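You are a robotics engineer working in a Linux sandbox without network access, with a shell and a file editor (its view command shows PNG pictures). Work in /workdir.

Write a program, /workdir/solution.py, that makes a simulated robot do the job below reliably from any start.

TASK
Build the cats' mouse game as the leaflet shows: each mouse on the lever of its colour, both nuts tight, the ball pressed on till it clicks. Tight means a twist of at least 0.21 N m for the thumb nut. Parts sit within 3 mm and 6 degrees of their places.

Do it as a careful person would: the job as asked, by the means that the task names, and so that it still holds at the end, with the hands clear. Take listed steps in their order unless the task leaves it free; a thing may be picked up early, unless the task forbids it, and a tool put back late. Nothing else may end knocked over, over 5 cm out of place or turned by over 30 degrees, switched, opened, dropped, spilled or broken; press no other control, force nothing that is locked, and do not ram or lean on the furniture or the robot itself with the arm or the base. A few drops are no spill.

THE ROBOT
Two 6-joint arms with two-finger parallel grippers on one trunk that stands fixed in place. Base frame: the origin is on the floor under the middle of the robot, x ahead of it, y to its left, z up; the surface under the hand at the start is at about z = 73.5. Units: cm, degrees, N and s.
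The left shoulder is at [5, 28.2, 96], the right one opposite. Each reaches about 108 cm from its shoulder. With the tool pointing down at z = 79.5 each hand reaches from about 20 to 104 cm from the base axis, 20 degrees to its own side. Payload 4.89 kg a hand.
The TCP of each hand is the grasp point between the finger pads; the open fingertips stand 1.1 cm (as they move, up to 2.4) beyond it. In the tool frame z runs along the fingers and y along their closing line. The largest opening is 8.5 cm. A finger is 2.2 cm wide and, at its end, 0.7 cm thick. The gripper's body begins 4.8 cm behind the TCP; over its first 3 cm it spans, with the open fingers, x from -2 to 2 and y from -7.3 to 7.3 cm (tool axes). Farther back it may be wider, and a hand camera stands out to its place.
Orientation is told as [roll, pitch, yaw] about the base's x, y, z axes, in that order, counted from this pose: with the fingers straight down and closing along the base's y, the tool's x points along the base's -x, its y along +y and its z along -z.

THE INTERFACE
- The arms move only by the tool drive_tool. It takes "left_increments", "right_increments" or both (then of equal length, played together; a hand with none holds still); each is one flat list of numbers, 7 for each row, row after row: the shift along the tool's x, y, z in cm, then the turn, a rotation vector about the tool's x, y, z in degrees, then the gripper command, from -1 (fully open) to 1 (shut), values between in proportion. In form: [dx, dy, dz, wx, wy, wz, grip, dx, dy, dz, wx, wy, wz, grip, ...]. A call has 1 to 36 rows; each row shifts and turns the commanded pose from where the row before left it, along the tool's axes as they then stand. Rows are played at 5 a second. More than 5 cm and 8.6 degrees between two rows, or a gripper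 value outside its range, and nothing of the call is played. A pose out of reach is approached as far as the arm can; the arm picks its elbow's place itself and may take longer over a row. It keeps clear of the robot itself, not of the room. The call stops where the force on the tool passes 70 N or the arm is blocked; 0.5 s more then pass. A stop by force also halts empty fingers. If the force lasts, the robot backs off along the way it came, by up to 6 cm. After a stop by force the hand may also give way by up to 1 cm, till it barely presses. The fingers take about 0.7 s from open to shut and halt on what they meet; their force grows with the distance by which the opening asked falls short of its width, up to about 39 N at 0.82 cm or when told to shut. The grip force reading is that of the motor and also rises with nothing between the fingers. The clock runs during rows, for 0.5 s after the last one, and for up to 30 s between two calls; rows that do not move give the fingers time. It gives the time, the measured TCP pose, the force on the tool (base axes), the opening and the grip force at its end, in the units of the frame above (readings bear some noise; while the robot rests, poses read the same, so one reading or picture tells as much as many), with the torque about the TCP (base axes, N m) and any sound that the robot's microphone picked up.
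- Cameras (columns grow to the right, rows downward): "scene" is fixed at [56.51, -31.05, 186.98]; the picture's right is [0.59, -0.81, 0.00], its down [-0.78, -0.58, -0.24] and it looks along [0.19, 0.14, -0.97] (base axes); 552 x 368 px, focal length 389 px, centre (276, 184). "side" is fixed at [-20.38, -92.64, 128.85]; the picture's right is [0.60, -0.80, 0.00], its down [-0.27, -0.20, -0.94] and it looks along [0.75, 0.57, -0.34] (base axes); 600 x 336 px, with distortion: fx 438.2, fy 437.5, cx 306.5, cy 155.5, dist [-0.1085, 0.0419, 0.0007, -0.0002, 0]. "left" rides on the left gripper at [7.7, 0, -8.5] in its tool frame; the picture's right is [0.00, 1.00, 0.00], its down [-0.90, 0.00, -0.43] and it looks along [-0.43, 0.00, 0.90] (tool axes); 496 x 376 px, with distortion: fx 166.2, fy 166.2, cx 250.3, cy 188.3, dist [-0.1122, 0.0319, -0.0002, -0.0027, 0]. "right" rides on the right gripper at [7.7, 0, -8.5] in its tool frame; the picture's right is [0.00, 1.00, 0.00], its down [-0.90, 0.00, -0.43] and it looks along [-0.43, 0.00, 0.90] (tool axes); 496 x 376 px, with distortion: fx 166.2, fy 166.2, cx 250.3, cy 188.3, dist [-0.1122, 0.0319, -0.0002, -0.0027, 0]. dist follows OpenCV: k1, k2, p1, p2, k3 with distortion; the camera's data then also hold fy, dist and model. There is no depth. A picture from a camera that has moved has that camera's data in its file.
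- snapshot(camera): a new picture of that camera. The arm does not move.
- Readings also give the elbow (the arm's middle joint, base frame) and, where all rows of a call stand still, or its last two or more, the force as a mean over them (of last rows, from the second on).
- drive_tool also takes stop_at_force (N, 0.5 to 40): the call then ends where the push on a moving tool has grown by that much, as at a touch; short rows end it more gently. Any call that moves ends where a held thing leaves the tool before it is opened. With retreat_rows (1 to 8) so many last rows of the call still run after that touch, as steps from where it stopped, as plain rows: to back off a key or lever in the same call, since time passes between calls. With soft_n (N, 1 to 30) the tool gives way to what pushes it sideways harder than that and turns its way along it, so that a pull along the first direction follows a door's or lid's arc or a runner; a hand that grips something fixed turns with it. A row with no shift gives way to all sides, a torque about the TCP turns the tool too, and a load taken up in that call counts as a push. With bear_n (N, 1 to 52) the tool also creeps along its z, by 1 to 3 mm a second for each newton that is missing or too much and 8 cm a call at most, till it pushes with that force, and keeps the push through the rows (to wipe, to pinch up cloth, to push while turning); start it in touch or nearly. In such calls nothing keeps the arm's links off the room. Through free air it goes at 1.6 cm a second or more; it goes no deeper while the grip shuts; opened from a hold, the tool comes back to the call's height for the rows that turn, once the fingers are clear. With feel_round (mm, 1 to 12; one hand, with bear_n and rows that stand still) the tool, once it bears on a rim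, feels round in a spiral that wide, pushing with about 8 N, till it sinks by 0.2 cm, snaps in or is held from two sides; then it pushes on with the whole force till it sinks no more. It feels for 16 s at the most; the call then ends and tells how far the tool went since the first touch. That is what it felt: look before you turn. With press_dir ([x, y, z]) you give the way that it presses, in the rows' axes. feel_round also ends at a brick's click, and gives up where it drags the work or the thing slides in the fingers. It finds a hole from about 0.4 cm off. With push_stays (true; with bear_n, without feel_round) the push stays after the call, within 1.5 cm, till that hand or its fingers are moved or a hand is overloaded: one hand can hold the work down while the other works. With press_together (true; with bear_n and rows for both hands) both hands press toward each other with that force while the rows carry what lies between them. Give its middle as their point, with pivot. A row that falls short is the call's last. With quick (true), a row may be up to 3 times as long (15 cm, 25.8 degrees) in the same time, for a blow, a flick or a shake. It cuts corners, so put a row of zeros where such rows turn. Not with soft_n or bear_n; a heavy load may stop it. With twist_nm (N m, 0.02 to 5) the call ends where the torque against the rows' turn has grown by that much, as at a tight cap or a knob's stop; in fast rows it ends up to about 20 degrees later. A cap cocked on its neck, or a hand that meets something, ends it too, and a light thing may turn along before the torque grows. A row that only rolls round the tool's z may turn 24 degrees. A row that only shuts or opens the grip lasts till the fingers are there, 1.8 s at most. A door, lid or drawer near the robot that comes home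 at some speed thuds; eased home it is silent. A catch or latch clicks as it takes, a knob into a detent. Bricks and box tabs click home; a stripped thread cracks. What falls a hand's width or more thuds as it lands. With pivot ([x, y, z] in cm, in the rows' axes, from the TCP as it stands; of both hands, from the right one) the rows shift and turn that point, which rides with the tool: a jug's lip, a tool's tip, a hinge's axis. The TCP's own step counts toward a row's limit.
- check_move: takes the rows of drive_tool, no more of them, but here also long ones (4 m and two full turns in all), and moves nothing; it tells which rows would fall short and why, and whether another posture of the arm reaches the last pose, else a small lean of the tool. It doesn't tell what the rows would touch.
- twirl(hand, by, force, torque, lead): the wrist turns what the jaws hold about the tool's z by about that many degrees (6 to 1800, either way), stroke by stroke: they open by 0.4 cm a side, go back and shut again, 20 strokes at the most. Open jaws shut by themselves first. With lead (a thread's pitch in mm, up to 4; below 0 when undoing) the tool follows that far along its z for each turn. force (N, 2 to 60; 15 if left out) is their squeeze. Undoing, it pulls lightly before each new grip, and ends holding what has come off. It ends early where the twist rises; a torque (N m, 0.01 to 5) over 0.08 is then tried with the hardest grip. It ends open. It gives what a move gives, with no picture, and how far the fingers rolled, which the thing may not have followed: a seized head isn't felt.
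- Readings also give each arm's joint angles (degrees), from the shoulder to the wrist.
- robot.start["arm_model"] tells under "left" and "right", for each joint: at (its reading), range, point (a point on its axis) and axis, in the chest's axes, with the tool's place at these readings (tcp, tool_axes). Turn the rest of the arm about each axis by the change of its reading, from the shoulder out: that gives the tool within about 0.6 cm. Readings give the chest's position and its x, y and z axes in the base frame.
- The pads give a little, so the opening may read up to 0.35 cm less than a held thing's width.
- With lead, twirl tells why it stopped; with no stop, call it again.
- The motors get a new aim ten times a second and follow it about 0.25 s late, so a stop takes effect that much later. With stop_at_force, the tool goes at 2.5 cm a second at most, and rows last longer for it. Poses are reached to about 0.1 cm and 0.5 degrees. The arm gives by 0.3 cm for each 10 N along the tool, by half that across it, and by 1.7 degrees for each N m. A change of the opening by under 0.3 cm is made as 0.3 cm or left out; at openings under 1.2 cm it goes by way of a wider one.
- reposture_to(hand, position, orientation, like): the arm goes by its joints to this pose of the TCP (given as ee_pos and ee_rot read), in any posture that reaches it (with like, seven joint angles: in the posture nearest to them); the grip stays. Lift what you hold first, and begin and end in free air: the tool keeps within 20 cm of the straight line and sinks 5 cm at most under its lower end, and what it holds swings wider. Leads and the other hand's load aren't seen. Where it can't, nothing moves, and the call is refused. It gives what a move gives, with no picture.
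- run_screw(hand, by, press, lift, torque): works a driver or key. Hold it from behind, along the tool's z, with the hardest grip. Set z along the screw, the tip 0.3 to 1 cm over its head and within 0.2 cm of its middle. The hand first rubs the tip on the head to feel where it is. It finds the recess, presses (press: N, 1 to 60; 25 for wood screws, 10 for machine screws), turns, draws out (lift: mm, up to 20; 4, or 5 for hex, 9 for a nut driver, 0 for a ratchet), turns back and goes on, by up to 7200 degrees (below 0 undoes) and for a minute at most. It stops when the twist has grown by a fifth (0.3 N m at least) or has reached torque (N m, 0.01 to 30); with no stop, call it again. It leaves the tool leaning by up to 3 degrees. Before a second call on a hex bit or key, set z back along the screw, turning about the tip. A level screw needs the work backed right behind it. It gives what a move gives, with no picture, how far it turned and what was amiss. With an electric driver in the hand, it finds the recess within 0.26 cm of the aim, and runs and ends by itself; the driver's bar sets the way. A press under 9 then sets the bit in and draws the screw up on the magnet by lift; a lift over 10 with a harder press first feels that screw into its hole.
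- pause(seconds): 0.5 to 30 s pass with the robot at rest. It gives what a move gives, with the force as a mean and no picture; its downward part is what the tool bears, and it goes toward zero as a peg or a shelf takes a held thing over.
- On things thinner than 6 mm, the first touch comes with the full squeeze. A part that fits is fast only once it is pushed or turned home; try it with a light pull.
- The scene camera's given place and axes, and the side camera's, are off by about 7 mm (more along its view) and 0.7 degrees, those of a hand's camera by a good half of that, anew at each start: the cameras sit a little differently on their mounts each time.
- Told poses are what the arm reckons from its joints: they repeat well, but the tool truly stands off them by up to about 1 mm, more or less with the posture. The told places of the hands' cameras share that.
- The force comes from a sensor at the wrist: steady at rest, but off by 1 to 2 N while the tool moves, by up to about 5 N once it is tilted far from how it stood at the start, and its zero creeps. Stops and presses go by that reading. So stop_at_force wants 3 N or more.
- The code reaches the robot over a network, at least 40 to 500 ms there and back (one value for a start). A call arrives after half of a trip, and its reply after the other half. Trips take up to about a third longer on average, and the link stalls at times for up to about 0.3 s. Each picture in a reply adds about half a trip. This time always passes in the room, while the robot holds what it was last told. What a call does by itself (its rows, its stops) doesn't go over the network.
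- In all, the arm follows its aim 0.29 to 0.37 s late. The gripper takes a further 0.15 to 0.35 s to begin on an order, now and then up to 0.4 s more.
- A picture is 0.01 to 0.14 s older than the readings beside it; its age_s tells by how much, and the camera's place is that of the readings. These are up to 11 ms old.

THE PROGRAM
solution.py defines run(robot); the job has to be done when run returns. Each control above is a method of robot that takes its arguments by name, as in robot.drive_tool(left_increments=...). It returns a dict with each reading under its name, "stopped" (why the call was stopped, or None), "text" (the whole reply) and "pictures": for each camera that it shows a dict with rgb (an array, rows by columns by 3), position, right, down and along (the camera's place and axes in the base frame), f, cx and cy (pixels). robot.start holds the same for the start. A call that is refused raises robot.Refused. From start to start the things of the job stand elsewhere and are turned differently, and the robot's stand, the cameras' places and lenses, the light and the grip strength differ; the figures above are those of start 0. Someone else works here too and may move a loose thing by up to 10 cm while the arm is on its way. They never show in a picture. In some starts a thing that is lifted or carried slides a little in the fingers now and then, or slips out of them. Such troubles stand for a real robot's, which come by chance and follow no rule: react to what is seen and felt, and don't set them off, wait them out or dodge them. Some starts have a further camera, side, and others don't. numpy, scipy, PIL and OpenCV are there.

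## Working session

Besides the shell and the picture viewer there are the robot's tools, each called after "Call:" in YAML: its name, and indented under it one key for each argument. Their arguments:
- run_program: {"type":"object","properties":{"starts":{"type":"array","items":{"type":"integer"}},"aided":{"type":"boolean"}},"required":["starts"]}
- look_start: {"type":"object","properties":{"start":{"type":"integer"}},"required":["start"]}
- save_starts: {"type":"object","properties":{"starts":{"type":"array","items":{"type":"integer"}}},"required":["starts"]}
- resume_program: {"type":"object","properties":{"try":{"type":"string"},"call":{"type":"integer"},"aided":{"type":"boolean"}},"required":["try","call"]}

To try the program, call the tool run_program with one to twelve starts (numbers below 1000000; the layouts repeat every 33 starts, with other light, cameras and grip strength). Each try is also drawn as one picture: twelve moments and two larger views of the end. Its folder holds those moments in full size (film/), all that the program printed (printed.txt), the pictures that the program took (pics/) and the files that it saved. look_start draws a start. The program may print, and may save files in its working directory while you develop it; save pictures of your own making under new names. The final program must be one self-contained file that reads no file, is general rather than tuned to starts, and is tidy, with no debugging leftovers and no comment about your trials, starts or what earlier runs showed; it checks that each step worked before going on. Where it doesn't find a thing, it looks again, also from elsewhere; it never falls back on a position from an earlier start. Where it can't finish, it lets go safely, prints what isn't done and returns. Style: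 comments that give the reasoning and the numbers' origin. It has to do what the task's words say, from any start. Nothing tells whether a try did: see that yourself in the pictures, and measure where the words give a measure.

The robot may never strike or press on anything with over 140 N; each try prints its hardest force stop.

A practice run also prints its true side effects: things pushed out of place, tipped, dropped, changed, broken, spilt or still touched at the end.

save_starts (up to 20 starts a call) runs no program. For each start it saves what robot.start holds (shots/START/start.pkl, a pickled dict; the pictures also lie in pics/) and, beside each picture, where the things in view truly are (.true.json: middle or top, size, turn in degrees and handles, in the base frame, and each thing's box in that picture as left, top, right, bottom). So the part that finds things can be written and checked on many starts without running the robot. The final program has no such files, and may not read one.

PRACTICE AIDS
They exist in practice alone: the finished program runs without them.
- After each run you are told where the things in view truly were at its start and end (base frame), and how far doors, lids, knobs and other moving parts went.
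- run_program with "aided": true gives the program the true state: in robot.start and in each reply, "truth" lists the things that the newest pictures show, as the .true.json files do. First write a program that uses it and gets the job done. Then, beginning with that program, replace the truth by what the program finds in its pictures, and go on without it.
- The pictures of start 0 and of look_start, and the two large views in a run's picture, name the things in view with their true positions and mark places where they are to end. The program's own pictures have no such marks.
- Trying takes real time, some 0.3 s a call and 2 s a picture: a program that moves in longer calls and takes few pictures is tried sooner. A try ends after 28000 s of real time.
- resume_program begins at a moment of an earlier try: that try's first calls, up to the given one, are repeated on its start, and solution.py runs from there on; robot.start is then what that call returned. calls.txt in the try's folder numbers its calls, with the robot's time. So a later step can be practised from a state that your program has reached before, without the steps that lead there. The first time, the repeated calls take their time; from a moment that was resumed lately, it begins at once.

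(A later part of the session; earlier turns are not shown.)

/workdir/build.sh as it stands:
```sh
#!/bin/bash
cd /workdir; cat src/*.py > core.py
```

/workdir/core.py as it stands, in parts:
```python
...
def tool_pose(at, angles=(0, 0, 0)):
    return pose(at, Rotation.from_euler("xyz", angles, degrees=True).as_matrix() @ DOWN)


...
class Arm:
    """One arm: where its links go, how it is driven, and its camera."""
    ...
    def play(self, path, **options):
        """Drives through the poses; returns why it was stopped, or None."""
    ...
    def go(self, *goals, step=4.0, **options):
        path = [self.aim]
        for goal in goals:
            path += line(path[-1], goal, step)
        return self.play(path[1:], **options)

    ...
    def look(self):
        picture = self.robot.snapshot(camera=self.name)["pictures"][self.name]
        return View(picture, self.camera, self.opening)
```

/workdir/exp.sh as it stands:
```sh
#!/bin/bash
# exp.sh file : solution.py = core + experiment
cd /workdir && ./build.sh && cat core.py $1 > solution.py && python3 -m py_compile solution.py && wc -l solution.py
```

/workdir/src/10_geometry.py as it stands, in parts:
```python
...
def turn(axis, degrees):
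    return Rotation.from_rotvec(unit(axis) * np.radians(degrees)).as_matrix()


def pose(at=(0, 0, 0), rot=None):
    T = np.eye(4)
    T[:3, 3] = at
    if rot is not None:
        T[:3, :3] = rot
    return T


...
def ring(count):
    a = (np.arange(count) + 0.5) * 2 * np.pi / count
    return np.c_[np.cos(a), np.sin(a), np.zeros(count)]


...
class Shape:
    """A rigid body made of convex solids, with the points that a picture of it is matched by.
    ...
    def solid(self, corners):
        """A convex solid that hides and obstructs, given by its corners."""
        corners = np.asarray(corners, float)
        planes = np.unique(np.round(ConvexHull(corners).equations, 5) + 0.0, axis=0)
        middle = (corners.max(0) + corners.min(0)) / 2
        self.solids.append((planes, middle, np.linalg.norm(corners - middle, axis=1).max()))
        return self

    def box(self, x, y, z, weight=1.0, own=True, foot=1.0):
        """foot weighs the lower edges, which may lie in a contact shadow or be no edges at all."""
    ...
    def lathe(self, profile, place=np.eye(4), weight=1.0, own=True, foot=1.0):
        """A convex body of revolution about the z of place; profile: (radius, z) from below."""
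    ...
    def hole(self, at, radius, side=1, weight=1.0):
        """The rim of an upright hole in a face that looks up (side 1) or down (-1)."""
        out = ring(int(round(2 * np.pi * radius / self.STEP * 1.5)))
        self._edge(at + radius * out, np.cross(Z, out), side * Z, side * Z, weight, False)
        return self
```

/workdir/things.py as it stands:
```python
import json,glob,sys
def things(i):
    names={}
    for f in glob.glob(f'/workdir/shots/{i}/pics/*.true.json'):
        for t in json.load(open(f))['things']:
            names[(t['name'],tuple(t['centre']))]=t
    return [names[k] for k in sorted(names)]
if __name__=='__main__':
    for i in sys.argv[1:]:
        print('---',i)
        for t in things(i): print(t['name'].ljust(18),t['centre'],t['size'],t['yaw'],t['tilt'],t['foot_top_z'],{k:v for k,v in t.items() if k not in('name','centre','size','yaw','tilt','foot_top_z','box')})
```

View /workdir/tmp/a.png

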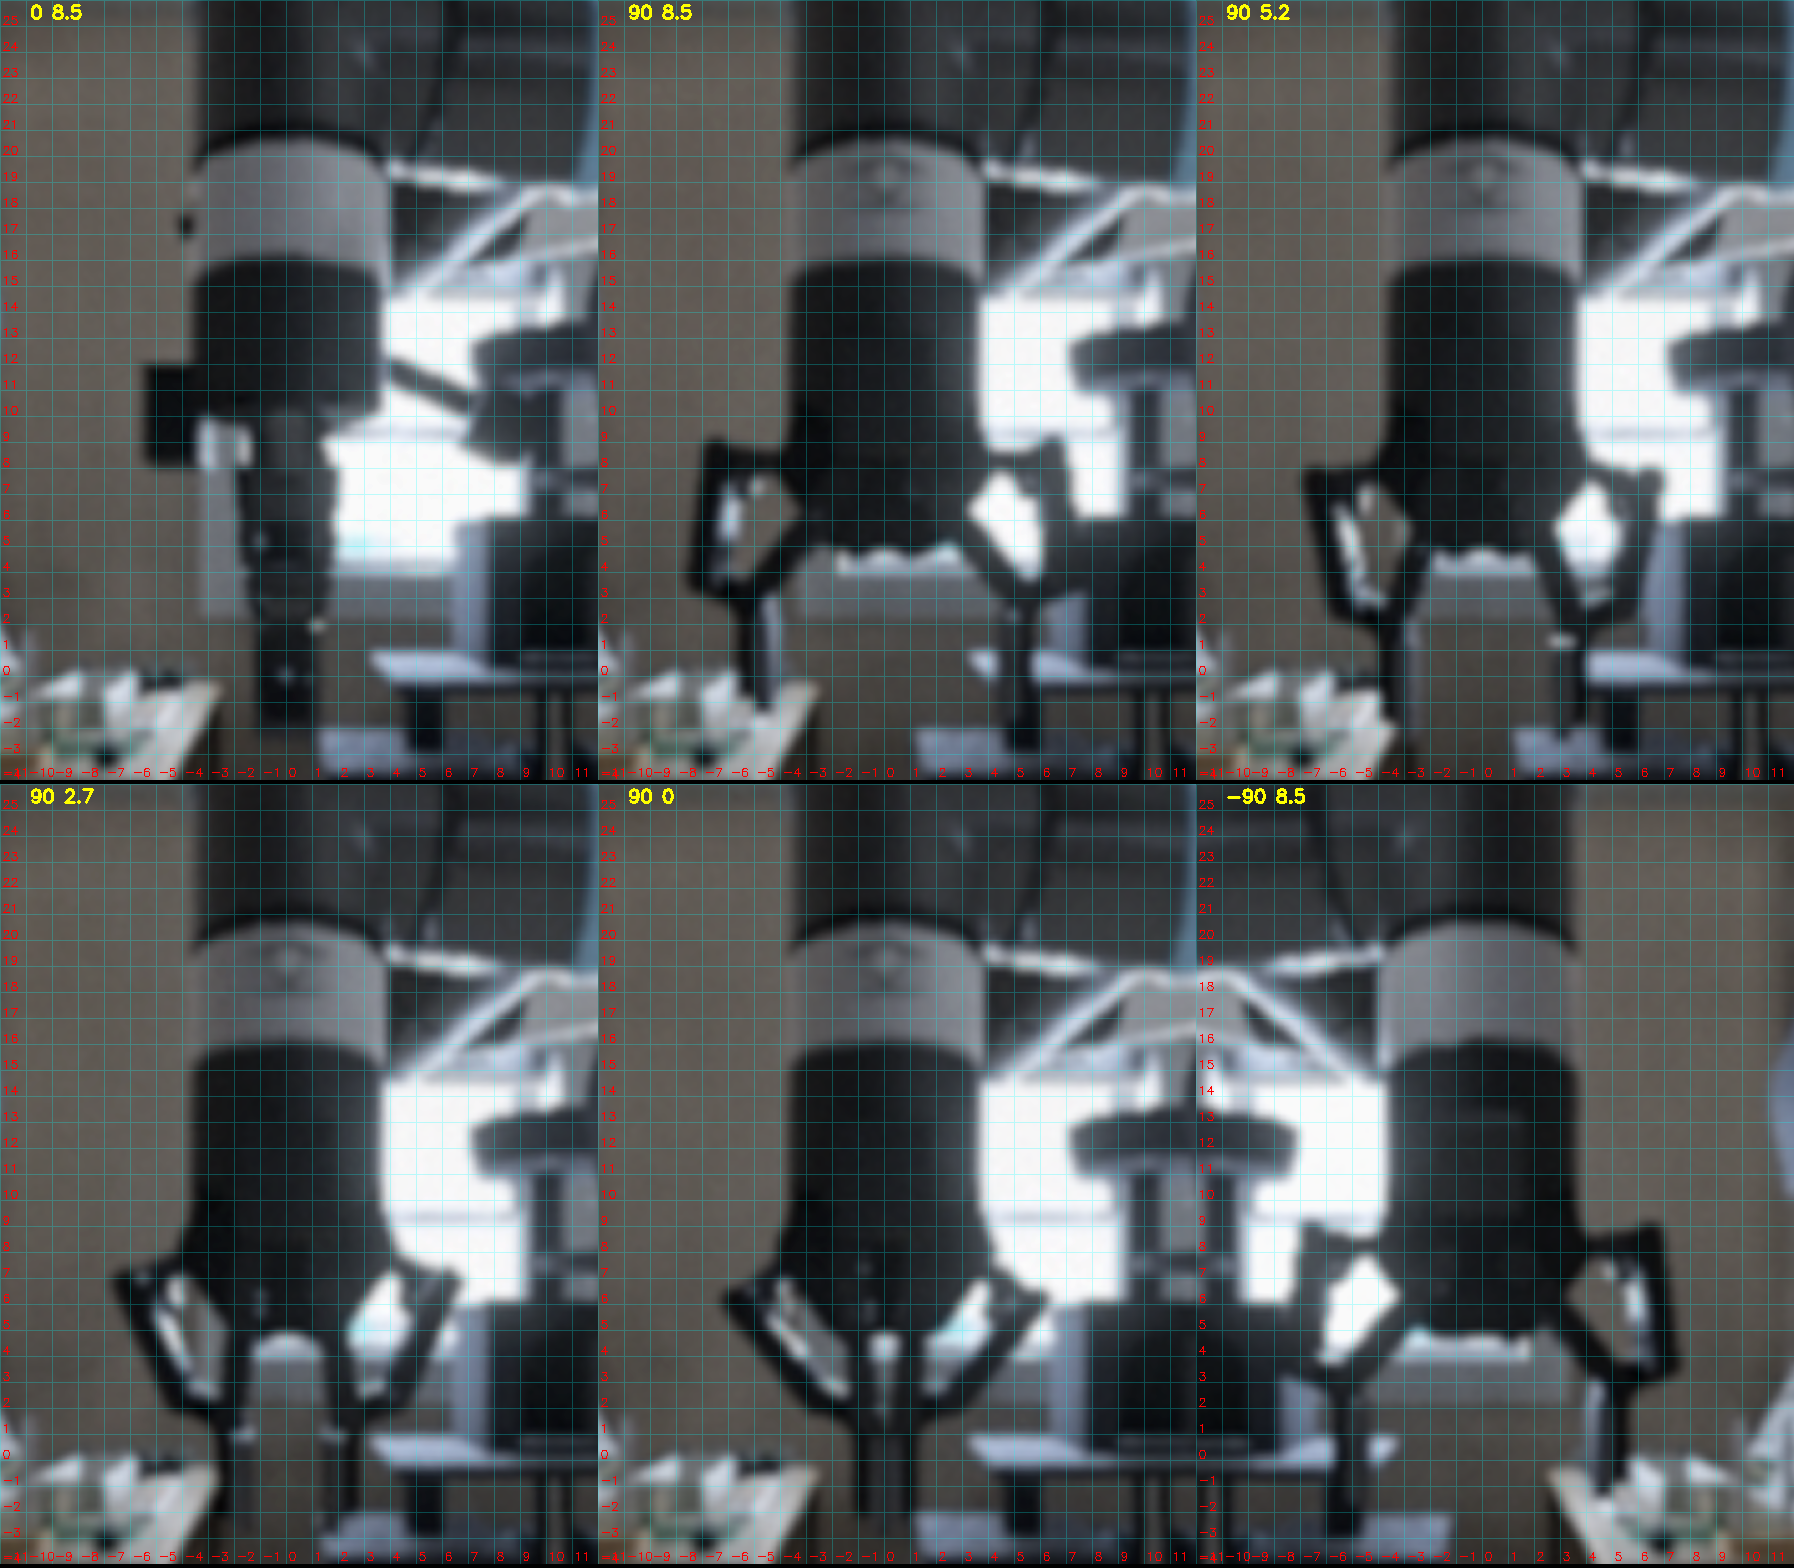

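```bash
cd /workdir && cat > src/20_parts.py <<'EOF'
# ----------------------------------------------------------------------------------------------
# The hand and the parts, as measured in close-up pictures. Edges are bevelled, so the sizes that
# match the pictures are some 0.04 cm under the round figures.
# ----------------------------------------------------------------------------------------------


def finger_reach(opening):
    """How far the fingertips stand beyond the TCP: they swing on links, out as they close.
    Measured by touching the table at these openings."""
    return np.interp(opening, (0, 0.9, 2.1, 3.4, 5.1, 6.85, 7.7, 8.5),
                     (2.36, 2.38, 2.35, 2.26, 2.02, 1.64, 1.38, 1.06))


def gripper(opening):
    return _gripper(round(float(opening), 1))


@lru_cache(maxsize=None)
def _gripper(opening):
    """The hand in the tool frame. Its first two solids are the fingers."""
    half, tip = opening / 2, finger_reach(opening)
    hand = Shape()
    finger = [(half, tip), (half + 0.72, tip), (half + 1.3, tip - 3.8), (half, tip - 3.8)]
    links = [(half + 0.2, tip - 3.8), (half + 1.3, tip - 3.5), (half + 3.0, tip - 4.2),
             (7.0, np.interp(opening, (0, 8.5), (-6.2, -8.8))), (4, -9), (0.6, -9), (0.6, -5.5)]
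    for section, width in (finger, 1.1), (links, 1.95):
        for s in (-1, 1):
            hand.solid([(x, s * y, z) for x in (-width, width) for y, z in section])
    hand.solid([(x, y, z) for x in (-2, 2) for y in (-3.3, 3.3) for z in (-4.8, -9)])  # palm
    hand.solid(np.vstack([3.9 * ring(10) + z * Z for z in (-8.7, -20)]))  # body
    hand.solid([(x, y, z) for x in (-5.7, -3) for y in (-1.3, 1.3) for z in (-8, -12)])  # plug box
    camera = [(6.6, -8.6), (9.3, -7.9), (10.3, -10.7), (7.6, -11.6), (3.5, -12.3), (3.5, -11)]
    return hand.solid([(x, y, z) for x, z in camera for y in (-1.6, 1.6)])


# Places on the base: x points away from the paws, y from the post to the red lever, and the
# origin is under the middle of the plate.
PLATE = 1.2  # its thickness
MIDDLE = 4.5  # y of the middle of the four lanes
LANES = {"red": 12.0, "yellow": 7.0, "green": 2.0, "blue": -3.0}  # the leaflet's order
AXLE_X, STUD_X, WALL_X = -3.0, 4.5, 8.6
ENDS = (MIDDLE + 11.3, MIDDLE - 11.3)  # y of the keeper's pegs and of the studs
POST = (-2.0, -14.0)


def base_shape():
    base = Shape().box((-9.95, 9.95), (-17.96, 17.96), (0, PLATE), foot=0.3)
    bearings = [(-1.37, 1.37), (3.63, 6.37), (-6.37, -3.63), (8.64, 12.47), (-12.47, -8.64)]
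    for span in np.add(bearings, MIDDLE):
        for cheek in (-1.2, -0.43), (0.43, 1.2):
            base.box(np.add(cheek, AXLE_X), span, (PLATE, 4.52), foot=0)
    for y, out in zip(ENDS, (1, -1)):
        base.lathe([(0.36, 4.4), (0.36, 6.0)], pose((AXLE_X, y, 0)), foot=0)
        base.lathe([(0.37, PLATE), (0.37, 9.12)], pose((STUD_X, y, 0)), foot=0)
        for x in (-1.8, 1.8):
            base.lathe([(0.25, PLATE), (0.25, 2.12)], pose((STUD_X + x, y, 0)), foot=0)
        base.box((7.72, 9.46), sorted((y + 1.3 * out, y + 1.8 * out)), (PLATE, 2.1), foot=0)
    base.box((5.4, 6.6), (MIDDLE - 9.5, MIDDLE + 9.5), (PLATE, 2.73), foot=0)  # the levers' rest
    base.box((7.15, 7.72), (MIDDLE - 9.5, MIDDLE + 9.5), (PLATE, 2.1), foot=0)
    base.box((9.46, 10.0), (MIDDLE - 13.1, MIDDLE + 13.1), (PLATE, 2.1), foot=0)
    base.lathe([(0.78, PLATE), (0.78, 17.3)], pose((*POST, 0)), foot=0)
    return base.lathe([(0.36, 17.3), (0.36, 18.7)], pose((*POST, 0)), foot=0)


def lever_shape():
    """The paw is at -x, the mouse's peg at +x."""
    lever = Shape().box((-8.05, 8.22), (-1, 1), (0, 1.03), foot=0.3)
    lever.lathe([(1.57, 1.03), (1.57, 1.53)], pose((-6.68, 0, 0)))
    lever.lathe([(0.36, 1.03), (0.36, 2.55)], pose((6.2, 0, 0)), own=False, foot=0)
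    return lever.lathe([(0.27, -2.05), (0.27, 2.05)], pose((-1.3, 0, 0.65), turn(X, 90)), own=False)


def slab(x, y, z, holes=()):
    """A box with its origin in the middle and through holes given as (x, y, radius)."""
    shape = Shape().box((-x / 2, x / 2), (-y / 2, y / 2), (-z / 2, z / 2), foot=0.3)
    for hx, hy, radius in holes:
        for side in (1, -1):
            shape.hole((hx, hy, side * z / 2), radius, side)
    return shape


def washer(radius, height, bore):
    shape = Shape().lathe([(radius, -height / 2), (radius, height / 2)], foot=0.3)
    return shape.hole((0, 0, height / 2), bore).hole((0, 0, -height / 2), bore, -1)


def mouse_shape():
    return Shape().lathe([(1.33, 0), (1.35, 1.2), (1.35, 2.2), (1.2, 2.8), (0.98, 3.4), (0.75, 3.9),
                          (0.45, 4.3), (0.2, 4.5)], foot=0.3).hole((0, 0, 0), 0.45, -1)


def ball_shape():
    """The origin is the ball's centre; the collar points to -z."""
    a = np.radians(np.linspace(-42, 90, 13))
    ball = Shape().lathe(1.99 * np.c_[np.cos(a), np.sin(a)], foot=0)
    return ball.lathe([(1.32, -2.84), (1.32, -1.4)], own=False).hole((0, 0, -2.84), 0.45, -1)


SHAPES = {
    "base": base_shape(),
    "lever": lever_shape(),
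    "keeper": slab(2.36, 24.94, 1.16, [(0, y, 0.45) for y in (-11.3, 11.3)]),
    "mouse": mouse_shape(),
    "block": slab(5.54, 2.38, 5.44, [(0, 0, 0.43), (-1.8, 0, 0.33), (1.8, 0, 0.33)]),
    "wall": slab(1.52, 24.88, 5.45),
    "lid": slab(5.58, 25.58, 1.16, [(0, y, 1.81) for y in (-7.5, -2.5, 2.5, 7.5)]
                + [(0, y, 0.42) for y in (-11.3, 11.3)]),
    "nut": washer(1.36, 1.3, 0.38),
    "drum": washer(2.55, 3.93, 0.84),
    "ball": ball_shape(),
}
EOF
sed -i '1s/^/from functools import lru_cache\n\n/' src/10_geometry.py
cat > exp/survey.py <<'EOF'
def run(robot):
    arms=[Arm(robot,'left'),Arm(robot,'right')]
    yb=[t for t in robot.start['truth'] if 'base' in t['name']][0]['centre'][1]
    for a in arms: a.go(tool_pose((56,46*a.side,104)))
    for a in arms:
        s=a.side; y0=-5
        P=[((68,y0+s*y,95),(0,-12,0)) for y in (12,32,52)]+[((80,y0+s*y,99),(0,0,0)) for y in (58,42,26,10)]
        y=s*max(s*(yb+2),-2)
        P+=[((79,y,99),(0,0,65)),((79,y,99),(0,-35,0)),((79,y,99),(0,0,-65))]
        for p,r in P:
            a.go(tool_pose(p,r)); a.play([a.aim]); a.look()
        a.go(tool_pose((56,46*s,104)))
EOF
./exp.sh exp/survey.py
python3 - <<'EOF'
from things import things
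for i in range(33):
    T=things(i); b=[t for t in T if 'base' in t['name']][0]['centre']
    print(i,b[:2],[(t['name'].replace(' sisal','').replace('side ',''),t['tilt']) for t in T if t['tilt']>3])
EOF
```

```text
632 solution.py
0 [88.7, -18.0] [('red mouse', 92), ('block', 9)]
1 [88.7, -8.0] [('yellow mouse', 95)]
2 [93.7, -3.0] [('teal drum', 18)]
3 [88.7, -13.0] [('beige drum', 11), ('block', 11), ('teal drum', 12)]
4 [88.7, 2.0] [('beige drum', 15), ('block', 90)]
5 [88.7, -18.0] []
6 [88.7, -18.0] []
7 [88.7, -18.0] []
8 [88.7, -18.0] [('beige drum', 20), ('teal drum', 13)]
9 [88.7, -3.0] [('red lever', 12), ('red mouse', 92), ('block', 90), ('teal drum', 15)]
10 [88.7, -18.0] [('block', 90)]
11 [88.7, -13.0] [('block', 10)]
12 [93.7, 2.0] []
13 [88.7, -13.0] []
14 [93.7, -8.0] [('green mouse', 96), ('block', 11)]
15 [88.7, -8.0] [('teal drum', 12), ('yellow mouse', 92)]
16 [88.7, 2.0] [('block', 11)]
17 [93.7, -18.0] [('teal drum', 12)]
18 [88.7, -13.0] [('blue mouse', 96), ('yellow mouse', 74)]
19 [88.7, -8.0] []
20 [88.7, -18.0] [('red mouse', 92), ('block', 11)]
21 [88.7, -8.0] []
22 [88.7, -18.0] [('blue mouse', 92), ('keeper bar', 4), ('red mouse', 92), ('teal drum', 13)]
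23 [88.7, -8.0] [('teal drum', 16)]
24 [88.7, -8.0] []
25 [88.7, -3.0] [('block', 10), ('teal drum', 15), ('yellow mouse', 92)]
26 [88.7, 2.0] [('beige drum', 15)]
27 [88.7, -8.0] [('green mouse', 94), ('block', 11)]
28 [88.7, 2.0] [('beige drum', 13)]
29 [93.7, -8.0] []
30 [93.7, -3.0] [('red mouse', 96), ('teal drum', 11)]
31 [93.7, 2.0] [('block', 10)]
32 [88.7, -8.0] []
```

Call:
run_program:
  starts: [2,3,4,8,9,10,14,17,18,22,25,31]
  aided: true

```text
start 2: the program ran to its end; ended at 83 s after 64 calls; force stops 0; side effects: none; picture: runs/008_start2/film.png
truly, at the start (base frame, cm): beech base middle [93.7, -3.0, 83.8], turned -90.0 degrees; red lever middle [96.0, 28.8, 75.7], turned -90.0 degrees; red mouse middle [68.1, -46.1, 75.7], turned -65.0 degrees; yellow lever middle [96.0, 21.3, 75.7], turned -90.0 degrees; yellow mouse middle [69.6, 23.3, 75.7], turned -158.0 degrees; green lever middle [96.0, -27.3, 75.7], turned -90.0 degrees; green mouse middle [81.2, -39.0, 76.6], turned -95.0 degrees; blue lever middle [96.0, -34.8, 75.7], turned -90.0 degrees; blue mouse middle [93.9, 46.1, 75.7], turned -136.0 degrees; keeper bar middle [93.8, 38.1, 75.0], turned 1.0 degrees; back wall middle [93.0, -42.5, 77.1], turned 0.0 degrees; side block middle [73.9, 14.8, 77.1], turned 0.0 degrees; side block middle [79.4, 14.8, 77.1], turned 0.0 degrees; cheese lid middle [77.1, -3.6, 75.0], turned -90.0 degrees; beige sisal drum middle [75.5, 50.6, 75.5], turned -163.0 degrees; teal sisal drum middle [70.5, -23.8, 76.2], turned -133.0 degrees
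truly, at the end (base frame, cm): beech base middle [93.7, -3.0, 83.8], turned -90.0 degrees; red lever middle [96.0, 28.8, 75.7], turned -90.0 degrees; red mouse middle [68.1, -46.1, 75.7], turned -65.0 degrees; yellow lever middle [96.0, 21.3, 75.7], turned -90.0 degrees; yellow mouse middle [69.6, 23.3, 75.7], turned -158.0 degrees; green lever middle [96.0, -27.3, 75.7], turned -90.0 degrees; green mouse middle [81.2, -39.0, 76.6], turned -95.0 degrees; blue lever middle [96.0, -34.8, 75.7], turned -90.0 degrees; blue mouse middle [93.9, 46.1, 75.7], turned -136.0 degrees; keeper bar middle [93.8, 38.1, 75.0], turned 1.0 degrees; back wall middle [93.0, -42.5, 77.1], turned 0.0 degrees; side block middle [73.9, 14.8, 77.1], turned 0.0 degrees; side block middle [79.4, 14.8, 77.1], turned 0.0 degrees; cheese lid middle [77.1, -3.6, 75.0], turned -90.0 degrees; beige sisal drum middle [75.5, 50.6, 75.5], turned -163.0 degrees; teal sisal drum middle [70.5, -23.8, 76.2], turned -133.0 degrees

start 3: the program ran to its end; ended at 80 s after 64 calls; force stops 0; side effects: none; picture: runs/008_start3/film.png
truly, at the start (base frame, cm): beech base middle [88.7, -13.0, 83.8], turned -90.0 degrees; red lever middle [91.0, 18.8, 75.7], turned -90.0 degrees; red mouse middle [64.1, -20.3, 75.7], turned -164.0 degrees; yellow lever middle [91.0, 11.3, 75.7], turned -90.0 degrees; yellow mouse middle [70.4, 23.4, 76.6], turned -116.0 degrees; green lever middle [91.0, -37.3, 75.7], turned -90.0 degrees; green mouse middle [77.0, -44.9, 76.6], turned -94.0 degrees; blue lever middle [91.0, -44.8, 75.7], turned -90.0 degrees; blue mouse middle [78.2, 11.3, 76.6], turned -90.0 degrees; keeper bar middle [88.0, 26.5, 75.0], turned 0.0 degrees; back wall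 middle [88.0, -52.5, 77.1], turned 0.0 degrees; side block middle [64.2, -13.6, 76.8], turned -62.0 degrees; side block middle [74.4, 4.8, 77.1], turned 0.0 degrees; cheese lid middle [72.1, -13.6, 75.0], turned -90.0 degrees; beige sisal drum middle [64.0, 19.1, 76.0], turned 171.0 degrees; teal sisal drum middle [64.2, -32.6, 76.0], turned -21.0 degrees
truly, at the end (base frame, cm): beech base middle [88.7, -13.0, 83.8], turned -90.0 degrees; red lever middle [91.0, 18.8, 75.7], turned -90.0 degrees; red mouse middle [64.1, -20.3, 75.7], turned -164.0 degrees; yellow lever middle [91.0, 11.3, 75.7], turned -90.0 degrees; yellow mouse middle [70.4, 23.4, 76.6], turned -116.0 degrees; green lever middle [91.0, -37.3, 75.7], turned -90.0 degrees; green mouse middle [77.0, -44.9, 76.6], turned -94.0 degrees; blue lever middle [91.0, -44.8, 75.7], turned -90.0 degrees; blue mouse middle [78.2, 11.3, 76.6], turned -90.0 degrees; keeper bar middle [88.0, 26.5, 75.0], turned 0.0 degrees; back wall middle [88.0, -52.5, 77.1], turned 0.0 degrees; side block middle [64.2, -13.6, 76.8], turned -62.0 degrees; side block middle [74.4, 4.8, 77.1], turned 0.0 degrees; cheese lid middle [72.1, -13.6, 75.0], turned -90.0 degrees; beige sisal drum middle [64.0, 19.1, 76.0], turned 171.0 degrees; teal sisal drum middle [64.2, -32.6, 76.0], turned -21.0 degrees

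start 4: the program ran to its end; ended at 99 s after 64 calls; force stops 0; side effects: none; picture: runs/008_start4/film.png
truly, at the start (base frame, cm): beech base middle [88.7, 2.0, 83.8], turned -90.0 degrees; red lever middle [91.0, 33.8, 75.7], turned -90.0 degrees; red mouse middle [78.2, -22.3, 76.6], turned -90.0 degrees; yellow lever middle [91.0, 26.3, 75.7], turned -90.0 degrees; yellow mouse middle [81.0, 46.1, 76.6], turned -17.0 degrees; green lever middle [91.0, -22.3, 75.7], turned -90.0 degrees; green mouse middle [71.3, -40.3, 76.6], turned -119.0 degrees; blue lever middle [91.0, -29.8, 75.7], turned -90.0 degrees; blue mouse middle [75.5, 46.6, 76.6], turned 126.0 degrees; keeper bar middle [88.0, 41.5, 75.0], turned 0.0 degrees; back wall middle [90.0, -34.7, 77.1], turned -3.0 degrees; side block middle [61.4, -12.9, 74.7], turned -165.0 degrees; side block middle [74.4, 19.8, 77.1], turned 0.0 degrees; cheese lid middle [72.1, 1.4, 75.0], turned -90.0 degrees; beige sisal drum middle [65.1, 36.8, 76.1], turned -158.0 degrees; teal sisal drum middle [67.9, -24.6, 76.4], turned 94.0 degrees
truly, at the end (base frame, cm): beech base middle [88.7, 2.0, 83.8], turned -90.0 degrees; red lever middle [91.0, 33.8, 75.7], turned -90.0 degrees; red mouse middle [78.2, -22.3, 76.6], turned -90.0 degrees; yellow lever middle [91.0, 26.3, 75.7], turned -90.0 degrees; yellow mouse middle [81.0, 46.1, 76.6], turned -17.0 degrees; green lever middle [91.0, -22.3, 75.7], turned -90.0 degrees; green mouse middle [71.3, -40.3, 76.6], turned -119.0 degrees; blue lever middle [91.0, -29.8, 75.7], turned -90.0 degrees; blue mouse middle [75.5, 46.6, 76.6], turned 126.0 degrees; keeper bar middle [88.0, 41.5, 75.0], turned 0.0 degrees; back wall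 middle [90.0, -34.7, 77.1], turned -3.0 degrees; side block middle [61.4, -12.9, 74.7], turned -165.0 degrees; side block middle [74.4, 19.8, 77.1], turned 0.0 degrees; cheese lid middle [72.1, 1.4, 75.0], turned -90.0 degrees; beige sisal drum middle [65.1, 36.8, 76.1], turned -158.0 degrees; teal sisal drum middle [67.9, -24.6, 76.4], turned 94.0 degrees

start 8: the program ran to its end; ended at 87 s after 64 calls; force stops 0; side effects: none; picture: runs/008_start8/film.png
truly, at the start (base frame, cm): beech base middle [88.7, -18.0, 83.8], turned -90.0 degrees; red lever middle [91.0, 13.8, 75.7], turned -90.0 degrees; red mouse middle [78.2, -39.4, 76.6], turned -171.0 degrees; yellow lever middle [91.0, 6.3, 75.7], turned -90.0 degrees; yellow mouse middle [74.7, 14.3, 76.6], turned -157.0 degrees; green lever middle [91.0, -42.3, 75.7], turned -90.0 degrees; green mouse middle [77.2, -51.6, 76.6], turned 178.0 degrees; blue lever middle [91.0, -49.8, 75.7], turned -90.0 degrees; blue mouse middle [78.2, 6.3, 76.6], turned -90.0 degrees; keeper bar middle [80.4, 21.1, 75.0], turned -179.0 degrees; back wall middle [97.4, -60.5, 77.1], turned -30.0 degrees; side block middle [63.4, -4.8, 76.2], turned -124.0 degrees; side block middle [63.5, 18.2, 76.2], turned -4.0 degrees; cheese lid middle [72.1, -18.6, 75.0], turned -90.0 degrees; beige sisal drum middle [79.8, 27.7, 76.3], turned 90.0 degrees; teal sisal drum middle [64.6, -40.9, 76.0], turned -32.0 degrees
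truly, at the end (base frame, cm): beech base middle [88.7, -18.0, 83.8], turned -90.0 degrees; red lever middle [91.0, 13.8, 75.7], turned -90.0 degrees; red mouse middle [78.2, -39.4, 76.6], turned -171.0 degrees; yellow lever middle [91.0, 6.3, 75.7], turned -90.0 degrees; yellow mouse middle [74.7, 14.3, 76.6], turned -157.0 degrees; green lever middle [91.0, -42.3, 75.7], turned -90.0 degrees; green mouse middle [77.2, -51.6, 76.6], turned 178.0 degrees; blue lever middle [91.0, -49.8, 75.7], turned -90.0 degrees; blue mouse middle [78.2, 6.3, 76.6], turned -90.0 degrees; keeper bar middle [80.4, 21.1, 75.0], turned -179.0 degrees; back wall middle [97.4, -60.5, 77.1], turned -30.0 degrees; side block middle [63.4, -4.8, 76.2], turned -124.0 degrees; side block middle [63.5, 18.2, 76.2], turned -4.0 degrees; cheese lid middle [72.1, -18.6, 75.0], turned -90.0 degrees; beige sisal drum middle [79.8, 27.7, 76.3], turned 90.0 degrees; teal sisal drum middle [64.6, -40.9, 76.0], turned -32.0 degrees

start 9: the program ran to its end; ended at 106 s after 64 calls; force stops 0; side effects: none; picture: runs/008_start9/film.png
truly, at the start (base frame, cm): beech base middle [88.7, -3.0, 83.8], turned -90.0 degrees; red lever middle [91.4, 43.7, 75.4], turned -103.0 degrees; red mouse middle [62.4, -3.6, 74.8], turned -86.0 degrees; yellow lever middle [91.0, 21.3, 75.7], turned -90.0 degrees; yellow mouse middle [69.1, 47.0, 75.7], turned -99.0 degrees; green lever middle [91.0, -27.3, 75.7], turned -90.0 degrees; green mouse middle [64.4, -42.6, 75.7], turned 21.0 degrees; blue lever middle [95.2, -36.7, 75.7], turned -96.0 degrees; blue mouse middle [86.1, 51.5, 75.7], turned -82.0 degrees; keeper bar middle [88.0, 36.5, 75.0], turned 0.0 degrees; back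 wall middle [88.0, -42.5, 77.1], turned 0.0 degrees; side block middle [61.5, 19.1, 74.7], turned -173.0 degrees; side block middle [74.4, 14.8, 77.1], turned 0.0 degrees; cheese lid middle [72.1, -3.6, 75.0], turned -90.0 degrees; beige sisal drum middle [71.0, 23.0, 76.4], turned -90.0 degrees; teal sisal drum middle [65.0, -28.3, 76.1], turned -103.0 degrees
truly, at the end (base frame, cm): beech base middle [88.7, -3.0, 83.8], turned -90.0 degrees; red lever middle [91.4, 43.7, 75.4], turned -103.0 degrees; red mouse middle [62.4, -3.6, 74.8], turned -86.0 degrees; yellow lever middle [91.0, 21.3, 75.7], turned -90.0 degrees; yellow mouse middle [69.1, 47.0, 75.7], turned -99.0 degrees; green lever middle [91.0, -27.3, 75.7], turned -90.0 degrees; green mouse middle [64.4, -42.6, 75.7], turned 21.0 degrees; blue lever middle [95.2, -36.7, 75.7], turned -96.0 degrees; blue mouse middle [86.1, 51.5, 75.7], turned -82.0 degrees; keeper bar middle [88.0, 36.5, 75.0], turned 0.0 degrees; back wall middle [88.0, -42.5, 77.1], turned 0.0 degrees; side block middle [61.5, 19.1, 74.7], turned -173.0 degrees; side block middle [74.4, 14.8, 77.1], turned 0.0 degrees; cheese lid middle [72.1, -3.6, 75.0], turned -90.0 degrees; beige sisal drum middle [71.0, 23.0, 76.4], turned -90.0 degrees; teal sisal drum middle [65.0, -28.3, 76.1], turned -103.0 degrees

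start 10: the program ran to its end; ended at 85 s after 64 calls; force stops 0; side effects: none; picture: runs/008_start10/film.png
truly, at the start (base frame, cm): beech base middle [88.7, -18.0, 83.8], turned -90.0 degrees; red lever middle [91.0, 13.8, 75.7], turned -90.0 degrees; red mouse middle [64.1, -43.0, 75.7], turned -118.0 degrees; yellow lever middle [91.0, 6.3, 75.7], turned -90.0 degrees; yellow mouse middle [74.3, 16.1, 76.6], turned -163.0 degrees; green lever middle [91.0, -42.3, 75.7], turned -90.0 degrees; green mouse middle [78.2, -48.3, 76.6], turned -90.0 degrees; blue lever middle [91.0, -49.8, 75.7], turned -90.0 degrees; blue mouse middle [79.2, 17.9, 76.6], turned -14.0 degrees; keeper bar middle [78.8, 24.8, 75.0], turned -10.0 degrees; back wall middle [91.1, -60.6, 77.1], turned -165.0 degrees; side block middle [60.8, 1.0, 74.7], turned -13.0 degrees; side block middle [63.8, 12.8, 76.2], turned 176.0 degrees; cheese lid middle [72.1, -18.6, 75.0], turned -90.0 degrees; beige sisal drum middle [71.0, 8.0, 76.4], turned -90.0 degrees; teal sisal drum middle [63.4, -20.7, 75.5], turned 157.0 degrees
truly, at the end (base frame, cm): beech base middle [88.7, -18.0, 83.8], turned -90.0 degrees; red lever middle [91.0, 13.8, 75.7], turned -90.0 degrees; red mouse middle [64.1, -43.0, 75.7], turned -118.0 degrees; yellow lever middle [91.0, 6.3, 75.7], turned -90.0 degrees; yellow mouse middle [74.3, 16.1, 76.6], turned -163.0 degrees; green lever middle [91.0, -42.3, 75.7], turned -90.0 degrees; green mouse middle [78.2, -48.3, 76.6], turned -90.0 degrees; blue lever middle [91.0, -49.8, 75.7], turned -90.0 degrees; blue mouse middle [79.2, 17.9, 76.6], turned -14.0 degrees; keeper bar middle [78.8, 24.8, 75.0], turned -10.0 degrees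; back wall middle [91.1, -60.6, 77.1], turned -165.0 degrees; side block middle [60.8, 1.0, 74.7], turned -13.0 degrees; side block middle [63.8, 12.8, 76.2], turned 176.0 degrees; cheese lid middle [72.1, -18.6, 75.0], turned -90.0 degrees; beige sisal drum middle [71.0, 8.0, 76.4], turned -90.0 degrees; teal sisal drum middle [63.4, -20.7, 75.5], turned 157.0 degrees

start 14: the program ran to its end; ended at 77 s after 64 calls; force stops 0; side effects: none; picture: runs/008_start14/film.png
truly, at the start (base frame, cm): beech base middle [93.7, -8.0, 83.8], turned -90.0 degrees; red lever middle [96.0, 23.8, 75.7], turned -90.0 degrees; red mouse middle [68.2, -21.9, 75.7], turned -7.0 degrees; yellow lever middle [96.0, 16.3, 75.7], turned -90.0 degrees; yellow mouse middle [68.9, 16.7, 75.7], turned 147.0 degrees; green lever middle [96.0, -32.3, 75.7], turned -90.0 degrees; green mouse middle [67.9, -39.9, 74.8], turned 89.0 degrees; blue lever middle [96.0, -39.8, 75.7], turned -90.0 degrees; blue mouse middle [83.2, 16.3, 76.6], turned -90.0 degrees; keeper bar middle [93.3, 36.8, 75.0], turned -21.0 degrees; back wall middle [103.4, -46.3, 77.1], turned 7.0 degrees; side block middle [69.0, -6.9, 76.7], turned -129.0 degrees; side block middle [79.4, 9.8, 77.1], turned 0.0 degrees; cheese lid middle [77.1, -8.6, 75.0], turned -90.0 degrees; beige sisal drum middle [75.8, 43.9, 75.5], turned 83.0 degrees; teal sisal drum middle [68.7, -48.6, 75.5], turned -15.0 degrees
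truly, at the end (base frame, cm): beech base middle [93.7, -8.0, 83.8], turned -90.0 degrees; red lever middle [96.0, 23.8, 75.7], turned -90.0 degrees; red mouse middle [68.2, -21.9, 75.7], turned -7.0 degrees; yellow lever middle [96.0, 16.3, 75.7], turned -90.0 degrees; yellow mouse middle [68.9, 16.7, 75.7], turned 147.0 degrees; green lever middle [96.0, -32.3, 75.7], turned -90.0 degrees; green mouse middle [67.9, -39.9, 74.8], turned 89.0 degrees; blue lever middle [96.0, -39.8, 75.7], turned -90.0 degrees; blue mouse middle [83.2, 16.3, 76.6], turned -90.0 degrees; keeper bar middle [93.3, 36.8, 75.0], turned -21.0 degrees; back wall middle [103.4, -46.3, 77.1], turned 7.0 degrees; side block middle [69.0, -6.9, 76.7], turned -129.0 degrees; side block middle [79.4, 9.8, 77.1], turned 0.0 degrees; cheese lid middle [77.1, -8.6, 75.0], turned -90.0 degrees; beige sisal drum middle [75.8, 43.9, 75.5], turned 83.0 degrees; teal sisal drum middle [68.7, -48.6, 75.5], turned -15.0 degrees

start 17: the program ran to its end; ended at 98 s after 64 calls; force stops 0; side effects: none; picture: runs/008_start17/film.png
truly, at the start (base frame, cm): beech base middle [93.7, -18.0, 83.8], turned -90.0 degrees; red lever middle [96.0, 13.8, 75.7], turned -90.0 degrees; red mouse middle [69.1, -30.8, 75.7], turned -152.0 degrees; yellow lever middle [96.0, 6.3, 75.7], turned -90.0 degrees; yellow mouse middle [75.3, 24.2, 76.6], turned 11.0 degrees; green lever middle [93.7, -41.9, 75.7], turned -108.0 degrees; green mouse middle [69.7, -50.5, 75.7], turned -20.0 degrees; blue lever middle [96.0, -49.8, 75.7], turned -90.0 degrees; blue mouse middle [83.2, 6.3, 76.6], turned -90.0 degrees; keeper bar middle [93.0, 21.5, 75.0], turned 0.0 degrees; back wall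 middle [95.0, -56.1, 77.1], turned 10.0 degrees; side block middle [73.9, -0.2, 77.1], turned 0.0 degrees; side block middle [68.5, -13.7, 76.2], turned -44.0 degrees; cheese lid middle [77.1, -18.6, 75.0], turned -90.0 degrees; beige sisal drum middle [72.8, 35.2, 75.5], turned 156.0 degrees; teal sisal drum middle [69.4, -42.0, 76.0], turned 126.0 degrees
truly, at the end (base frame, cm): beech base middle [93.7, -18.0, 83.8], turned -90.0 degrees; red lever middle [96.0, 13.8, 75.7], turned -90.0 degrees; red mouse middle [69.1, -30.8, 75.7], turned -152.0 degrees; yellow lever middle [96.0, 6.3, 75.7], turned -90.0 degrees; yellow mouse middle [75.3, 24.2, 76.6], turned 11.0 degrees; green lever middle [93.7, -41.9, 75.7], turned -108.0 degrees; green mouse middle [69.7, -50.5, 75.7], turned -20.0 degrees; blue lever middle [96.0, -49.8, 75.7], turned -90.0 degrees; blue mouse middle [83.2, 6.3, 76.6], turned -90.0 degrees; keeper bar middle [93.0, 21.5, 75.0], turned 0.0 degrees; back wall middle [95.0, -56.1, 77.1], turned 10.0 degrees; side block middle [73.9, -0.2, 77.1], turned 0.0 degrees; side block middle [68.5, -13.7, 76.2], turned -44.0 degrees; cheese lid middle [77.1, -18.6, 75.0], turned -90.0 degrees; beige sisal drum middle [72.8, 35.2, 75.5], turned 156.0 degrees; teal sisal drum middle [69.4, -42.0, 76.0], turned 126.0 degrees

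start 18: the program ran to its end; ended at 81 s after 64 calls; force stops 0; side effects: none; picture: runs/008_start18/film.png
truly, at the start (base frame, cm): beech base middle [88.7, -13.0, 83.8], turned -90.0 degrees; red lever middle [89.4, 31.5, 75.7], turned 90.0 degrees; red mouse middle [63.8, -20.8, 75.7], turned -157.0 degrees; yellow lever middle [91.0, 11.3, 75.7], turned -90.0 degrees; yellow mouse middle [78.0, 34.8, 75.4], turned 178.0 degrees; green lever middle [91.0, -37.3, 75.7], turned -90.0 degrees; green mouse middle [73.2, -47.2, 76.6], turned 78.0 degrees; blue lever middle [91.0, -44.8, 75.7], turned -90.0 degrees; blue mouse middle [70.6, 36.1, 74.8], turned -174.0 degrees; keeper bar middle [88.0, 26.5, 75.0], turned 0.0 degrees; back wall middle [88.0, -52.5, 77.1], turned 0.0 degrees; side block middle [62.7, 7.2, 76.2], turned 163.0 degrees; side block middle [62.2, -4.9, 76.2], turned -171.0 degrees; cheese lid middle [72.1, -13.6, 75.0], turned -90.0 degrees; beige sisal drum middle [71.0, 13.0, 76.4], turned -90.0 degrees; teal sisal drum middle [71.0, -39.0, 76.4], turned -90.0 degrees
truly, at the end (base frame, cm): beech base middle [88.7, -13.0, 83.8], turned -90.0 degrees; red lever middle [89.4, 31.5, 75.7], turned 90.0 degrees; red mouse middle [63.8, -20.8, 75.7], turned -157.0 degrees; yellow lever middle [91.0, 11.3, 75.7], turned -90.0 degrees; yellow mouse middle [78.0, 34.8, 75.4], turned 178.0 degrees; green lever middle [91.0, -37.3, 75.7], turned -90.0 degrees; green mouse middle [73.2, -47.2, 76.6], turned 78.0 degrees; blue lever middle [91.0, -44.8, 75.7], turned -90.0 degrees; blue mouse middle [70.6, 36.1, 74.8], turned -174.0 degrees; keeper bar middle [88.0, 26.5, 75.0], turned 0.0 degrees; back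 wall middle [88.0, -52.5, 77.1], turned 0.0 degrees; side block middle [62.7, 7.2, 76.2], turned 163.0 degrees; side block middle [62.2, -4.9, 76.2], turned -171.0 degrees; cheese lid middle [72.1, -13.6, 75.0], turned -90.0 degrees; beige sisal drum middle [71.0, 13.0, 76.4], turned -90.0 degrees; teal sisal drum middle [71.0, -39.0, 76.4], turned -90.0 degrees

start 22: the program ran to its end; ended at 78 s after 64 calls; force stops 0; side effects: none; picture: runs/008_start22/film.png
truly, at the start (base frame, cm): beech base middle [88.7, -18.0, 83.8], turned -90.0 degrees; red lever middle [91.0, 13.8, 75.7], turned -90.0 degrees; red mouse middle [62.9, -46.4, 74.8], turned 91.0 degrees; yellow lever middle [91.0, 6.3, 75.7], turned -90.0 degrees; yellow mouse middle [78.2, 12.3, 76.6], turned -90.0 degrees; green lever middle [91.0, -42.3, 75.7], turned -90.0 degrees; green mouse middle [78.2, -48.3, 76.6], turned -90.0 degrees; blue lever middle [91.0, -49.8, 75.7], turned -90.0 degrees; blue mouse middle [62.3, 20.8, 74.8], turned 93.0 degrees; keeper bar middle [84.3, 29.6, 74.8], turned 41.0 degrees; back wall middle [88.0, -57.5, 77.1], turned 0.0 degrees; side block middle [63.9, -1.5, 76.2], turned -172.0 degrees; side block middle [74.4, -0.2, 77.1], turned 0.0 degrees; cheese lid middle [72.1, -18.6, 75.0], turned -90.0 degrees; beige sisal drum middle [71.0, 8.0, 76.4], turned -90.0 degrees; teal sisal drum middle [64.6, -27.1, 76.0], turned 98.0 degrees
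truly, at the end (base frame, cm): beech base middle [88.7, -18.0, 83.8], turned -90.0 degrees; red lever middle [91.0, 13.8, 75.7], turned -90.0 degrees; red mouse middle [62.9, -46.4, 74.8], turned 91.0 degrees; yellow lever middle [91.0, 6.3, 75.7], turned -90.0 degrees; yellow mouse middle [78.2, 12.3, 76.6], turned -90.0 degrees; green lever middle [91.0, -42.3, 75.7], turned -90.0 degrees; green mouse middle [78.2, -48.3, 76.6], turned -90.0 degrees; blue lever middle [91.0, -49.8, 75.7], turned -90.0 degrees; blue mouse middle [62.3, 20.8, 74.8], turned 93.0 degrees; keeper bar middle [84.3, 29.6, 74.8], turned 41.0 degrees; back wall middle [88.0, -57.5, 77.1], turned 0.0 degrees; side block middle [63.9, -1.5, 76.2], turned -172.0 degrees; side block middle [74.4, -0.2, 77.1], turned 0.0 degrees; cheese lid middle [72.1, -18.6, 75.0], turned -90.0 degrees; beige sisal drum middle [71.0, 8.0, 76.4], turned -90.0 degrees; teal sisal drum middle [64.6, -27.1, 76.0], turned 98.0 degrees

start 25: the program ran to its end; ended at 77 s after 64 calls; force stops 0; side effects: none; picture: runs/008_start25/film.png
truly, at the start (base frame, cm): beech base middle [88.7, -3.0, 83.8], turned -90.0 degrees; red lever middle [91.0, 28.8, 75.7], turned -90.0 degrees; red mouse middle [63.5, -11.7, 75.7], turned 35.0 degrees; yellow lever middle [91.0, 21.3, 75.7], turned -90.0 degrees; yellow mouse middle [78.8, 46.1, 74.8], turned -9.0 degrees; green lever middle [91.0, -27.3, 75.7], turned -90.0 degrees; green mouse middle [72.7, -34.6, 76.6], turned 152.0 degrees; blue lever middle [91.0, -34.8, 75.7], turned -90.0 degrees; blue mouse middle [64.2, 41.2, 75.7], turned 90.0 degrees; keeper bar middle [88.0, 36.5, 75.0], turned 0.0 degrees; back wall middle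 [89.2, -44.7, 77.1], turned 19.0 degrees; side block middle [63.9, -2.6, 76.7], turned -74.0 degrees; side block middle [74.4, 14.8, 77.1], turned 0.0 degrees; cheese lid middle [72.1, -3.6, 75.0], turned -90.0 degrees; beige sisal drum middle [71.2, 30.5, 76.4], turned -105.0 degrees; teal sisal drum middle [65.1, -27.7, 76.1], turned 6.0 degrees
truly, at the end (base frame, cm): beech base middle [88.7, -3.0, 83.8], turned -90.0 degrees; red lever middle [91.0, 28.8, 75.7], turned -90.0 degrees; red mouse middle [63.5, -11.7, 75.7], turned 35.0 degrees; yellow lever middle [91.0, 21.3, 75.7], turned -90.0 degrees; yellow mouse middle [78.8, 46.1, 74.8], turned -9.0 degrees; green lever middle [91.0, -27.3, 75.7], turned -90.0 degrees; green mouse middle [72.7, -34.6, 76.6], turned 152.0 degrees; blue lever middle [91.0, -34.8, 75.7], turned -90.0 degrees; blue mouse middle [64.2, 41.2, 75.7], turned 90.0 degrees; keeper bar middle [88.0, 36.5, 75.0], turned 0.0 degrees; back wall middle [89.2, -44.7, 77.1], turned 19.0 degrees; side block middle [63.9, -2.6, 76.7], turned -74.0 degrees; side block middle [74.4, 14.8, 77.1], turned 0.0 degrees; cheese lid middle [72.1, -3.6, 75.0], turned -90.0 degrees; beige sisal drum middle [71.2, 30.5, 76.4], turned -105.0 degrees; teal sisal drum middle [65.1, -27.7, 76.1], turned 6.0 degrees

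start 31: the program ran to its end; ended at 92 s after 64 calls; force stops 0; side effects: none; picture: runs/008_start31/film.png
truly, at the start (base frame, cm): beech base middle [93.7, 2.0, 83.8], turned -90.0 degrees; red lever middle [96.0, 33.8, 75.7], turned -90.0 degrees; red mouse middle [68.3, -5.1, 75.7], turned -33.0 degrees; yellow lever middle [96.0, 26.3, 75.7], turned -90.0 degrees; yellow mouse middle [69.4, 24.9, 75.7], turned -82.0 degrees; green lever middle [96.0, -22.3, 75.7], turned -90.0 degrees; green mouse middle [81.2, -31.7, 76.6], turned 97.0 degrees; blue lever middle [96.0, -29.8, 75.7], turned -90.0 degrees; blue mouse middle [88.5, 46.5, 76.6], turned -2.0 degrees; keeper bar middle [93.0, 41.5, 75.0], turned 0.0 degrees; back wall middle [93.0, -37.5, 77.1], turned 0.0 degrees; side block middle [69.0, 11.2, 76.7], turned -106.0 degrees; side block middle [79.4, 19.8, 77.1], turned 0.0 degrees; cheese lid middle [77.1, 1.4, 75.0], turned -90.0 degrees; beige sisal drum middle [76.0, 28.0, 76.4], turned -90.0 degrees; teal sisal drum middle [73.3, -22.9, 76.4], turned -111.0 degrees
truly, at the end (base frame, cm): beech base middle [93.7, 2.0, 83.8], turned -90.0 degrees; red lever middle [96.0, 33.8, 75.7], turned -90.0 degrees; red mouse middle [68.3, -5.1, 75.7], turned -33.0 degrees; yellow lever middle [96.0, 26.3, 75.7], turned -90.0 degrees; yellow mouse middle [69.4, 24.9, 75.7], turned -82.0 degrees; green lever middle [96.0, -22.3, 75.7], turned -90.0 degrees; green mouse middle [81.2, -31.7, 76.6], turned 97.0 degrees; blue lever middle [96.0, -29.8, 75.7], turned -90.0 degrees; blue mouse middle [88.5, 46.5, 76.6], turned -2.0 degrees; keeper bar middle [93.0, 41.5, 75.0], turned 0.0 degrees; back wall middle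 [93.0, -37.5, 77.1], turned 0.0 degrees; side block middle [69.0, 11.2, 76.7], turned -106.0 degrees; side block middle [79.4, 19.8, 77.1], turned 0.0 degrees; cheese lid middle [77.1, 1.4, 75.0], turned -90.0 degrees; beige sisal drum middle [76.0, 28.0, 76.4], turned -90.0 degrees; teal sisal drum middle [73.3, -22.9, 76.4], turned -111.0 degrees
```

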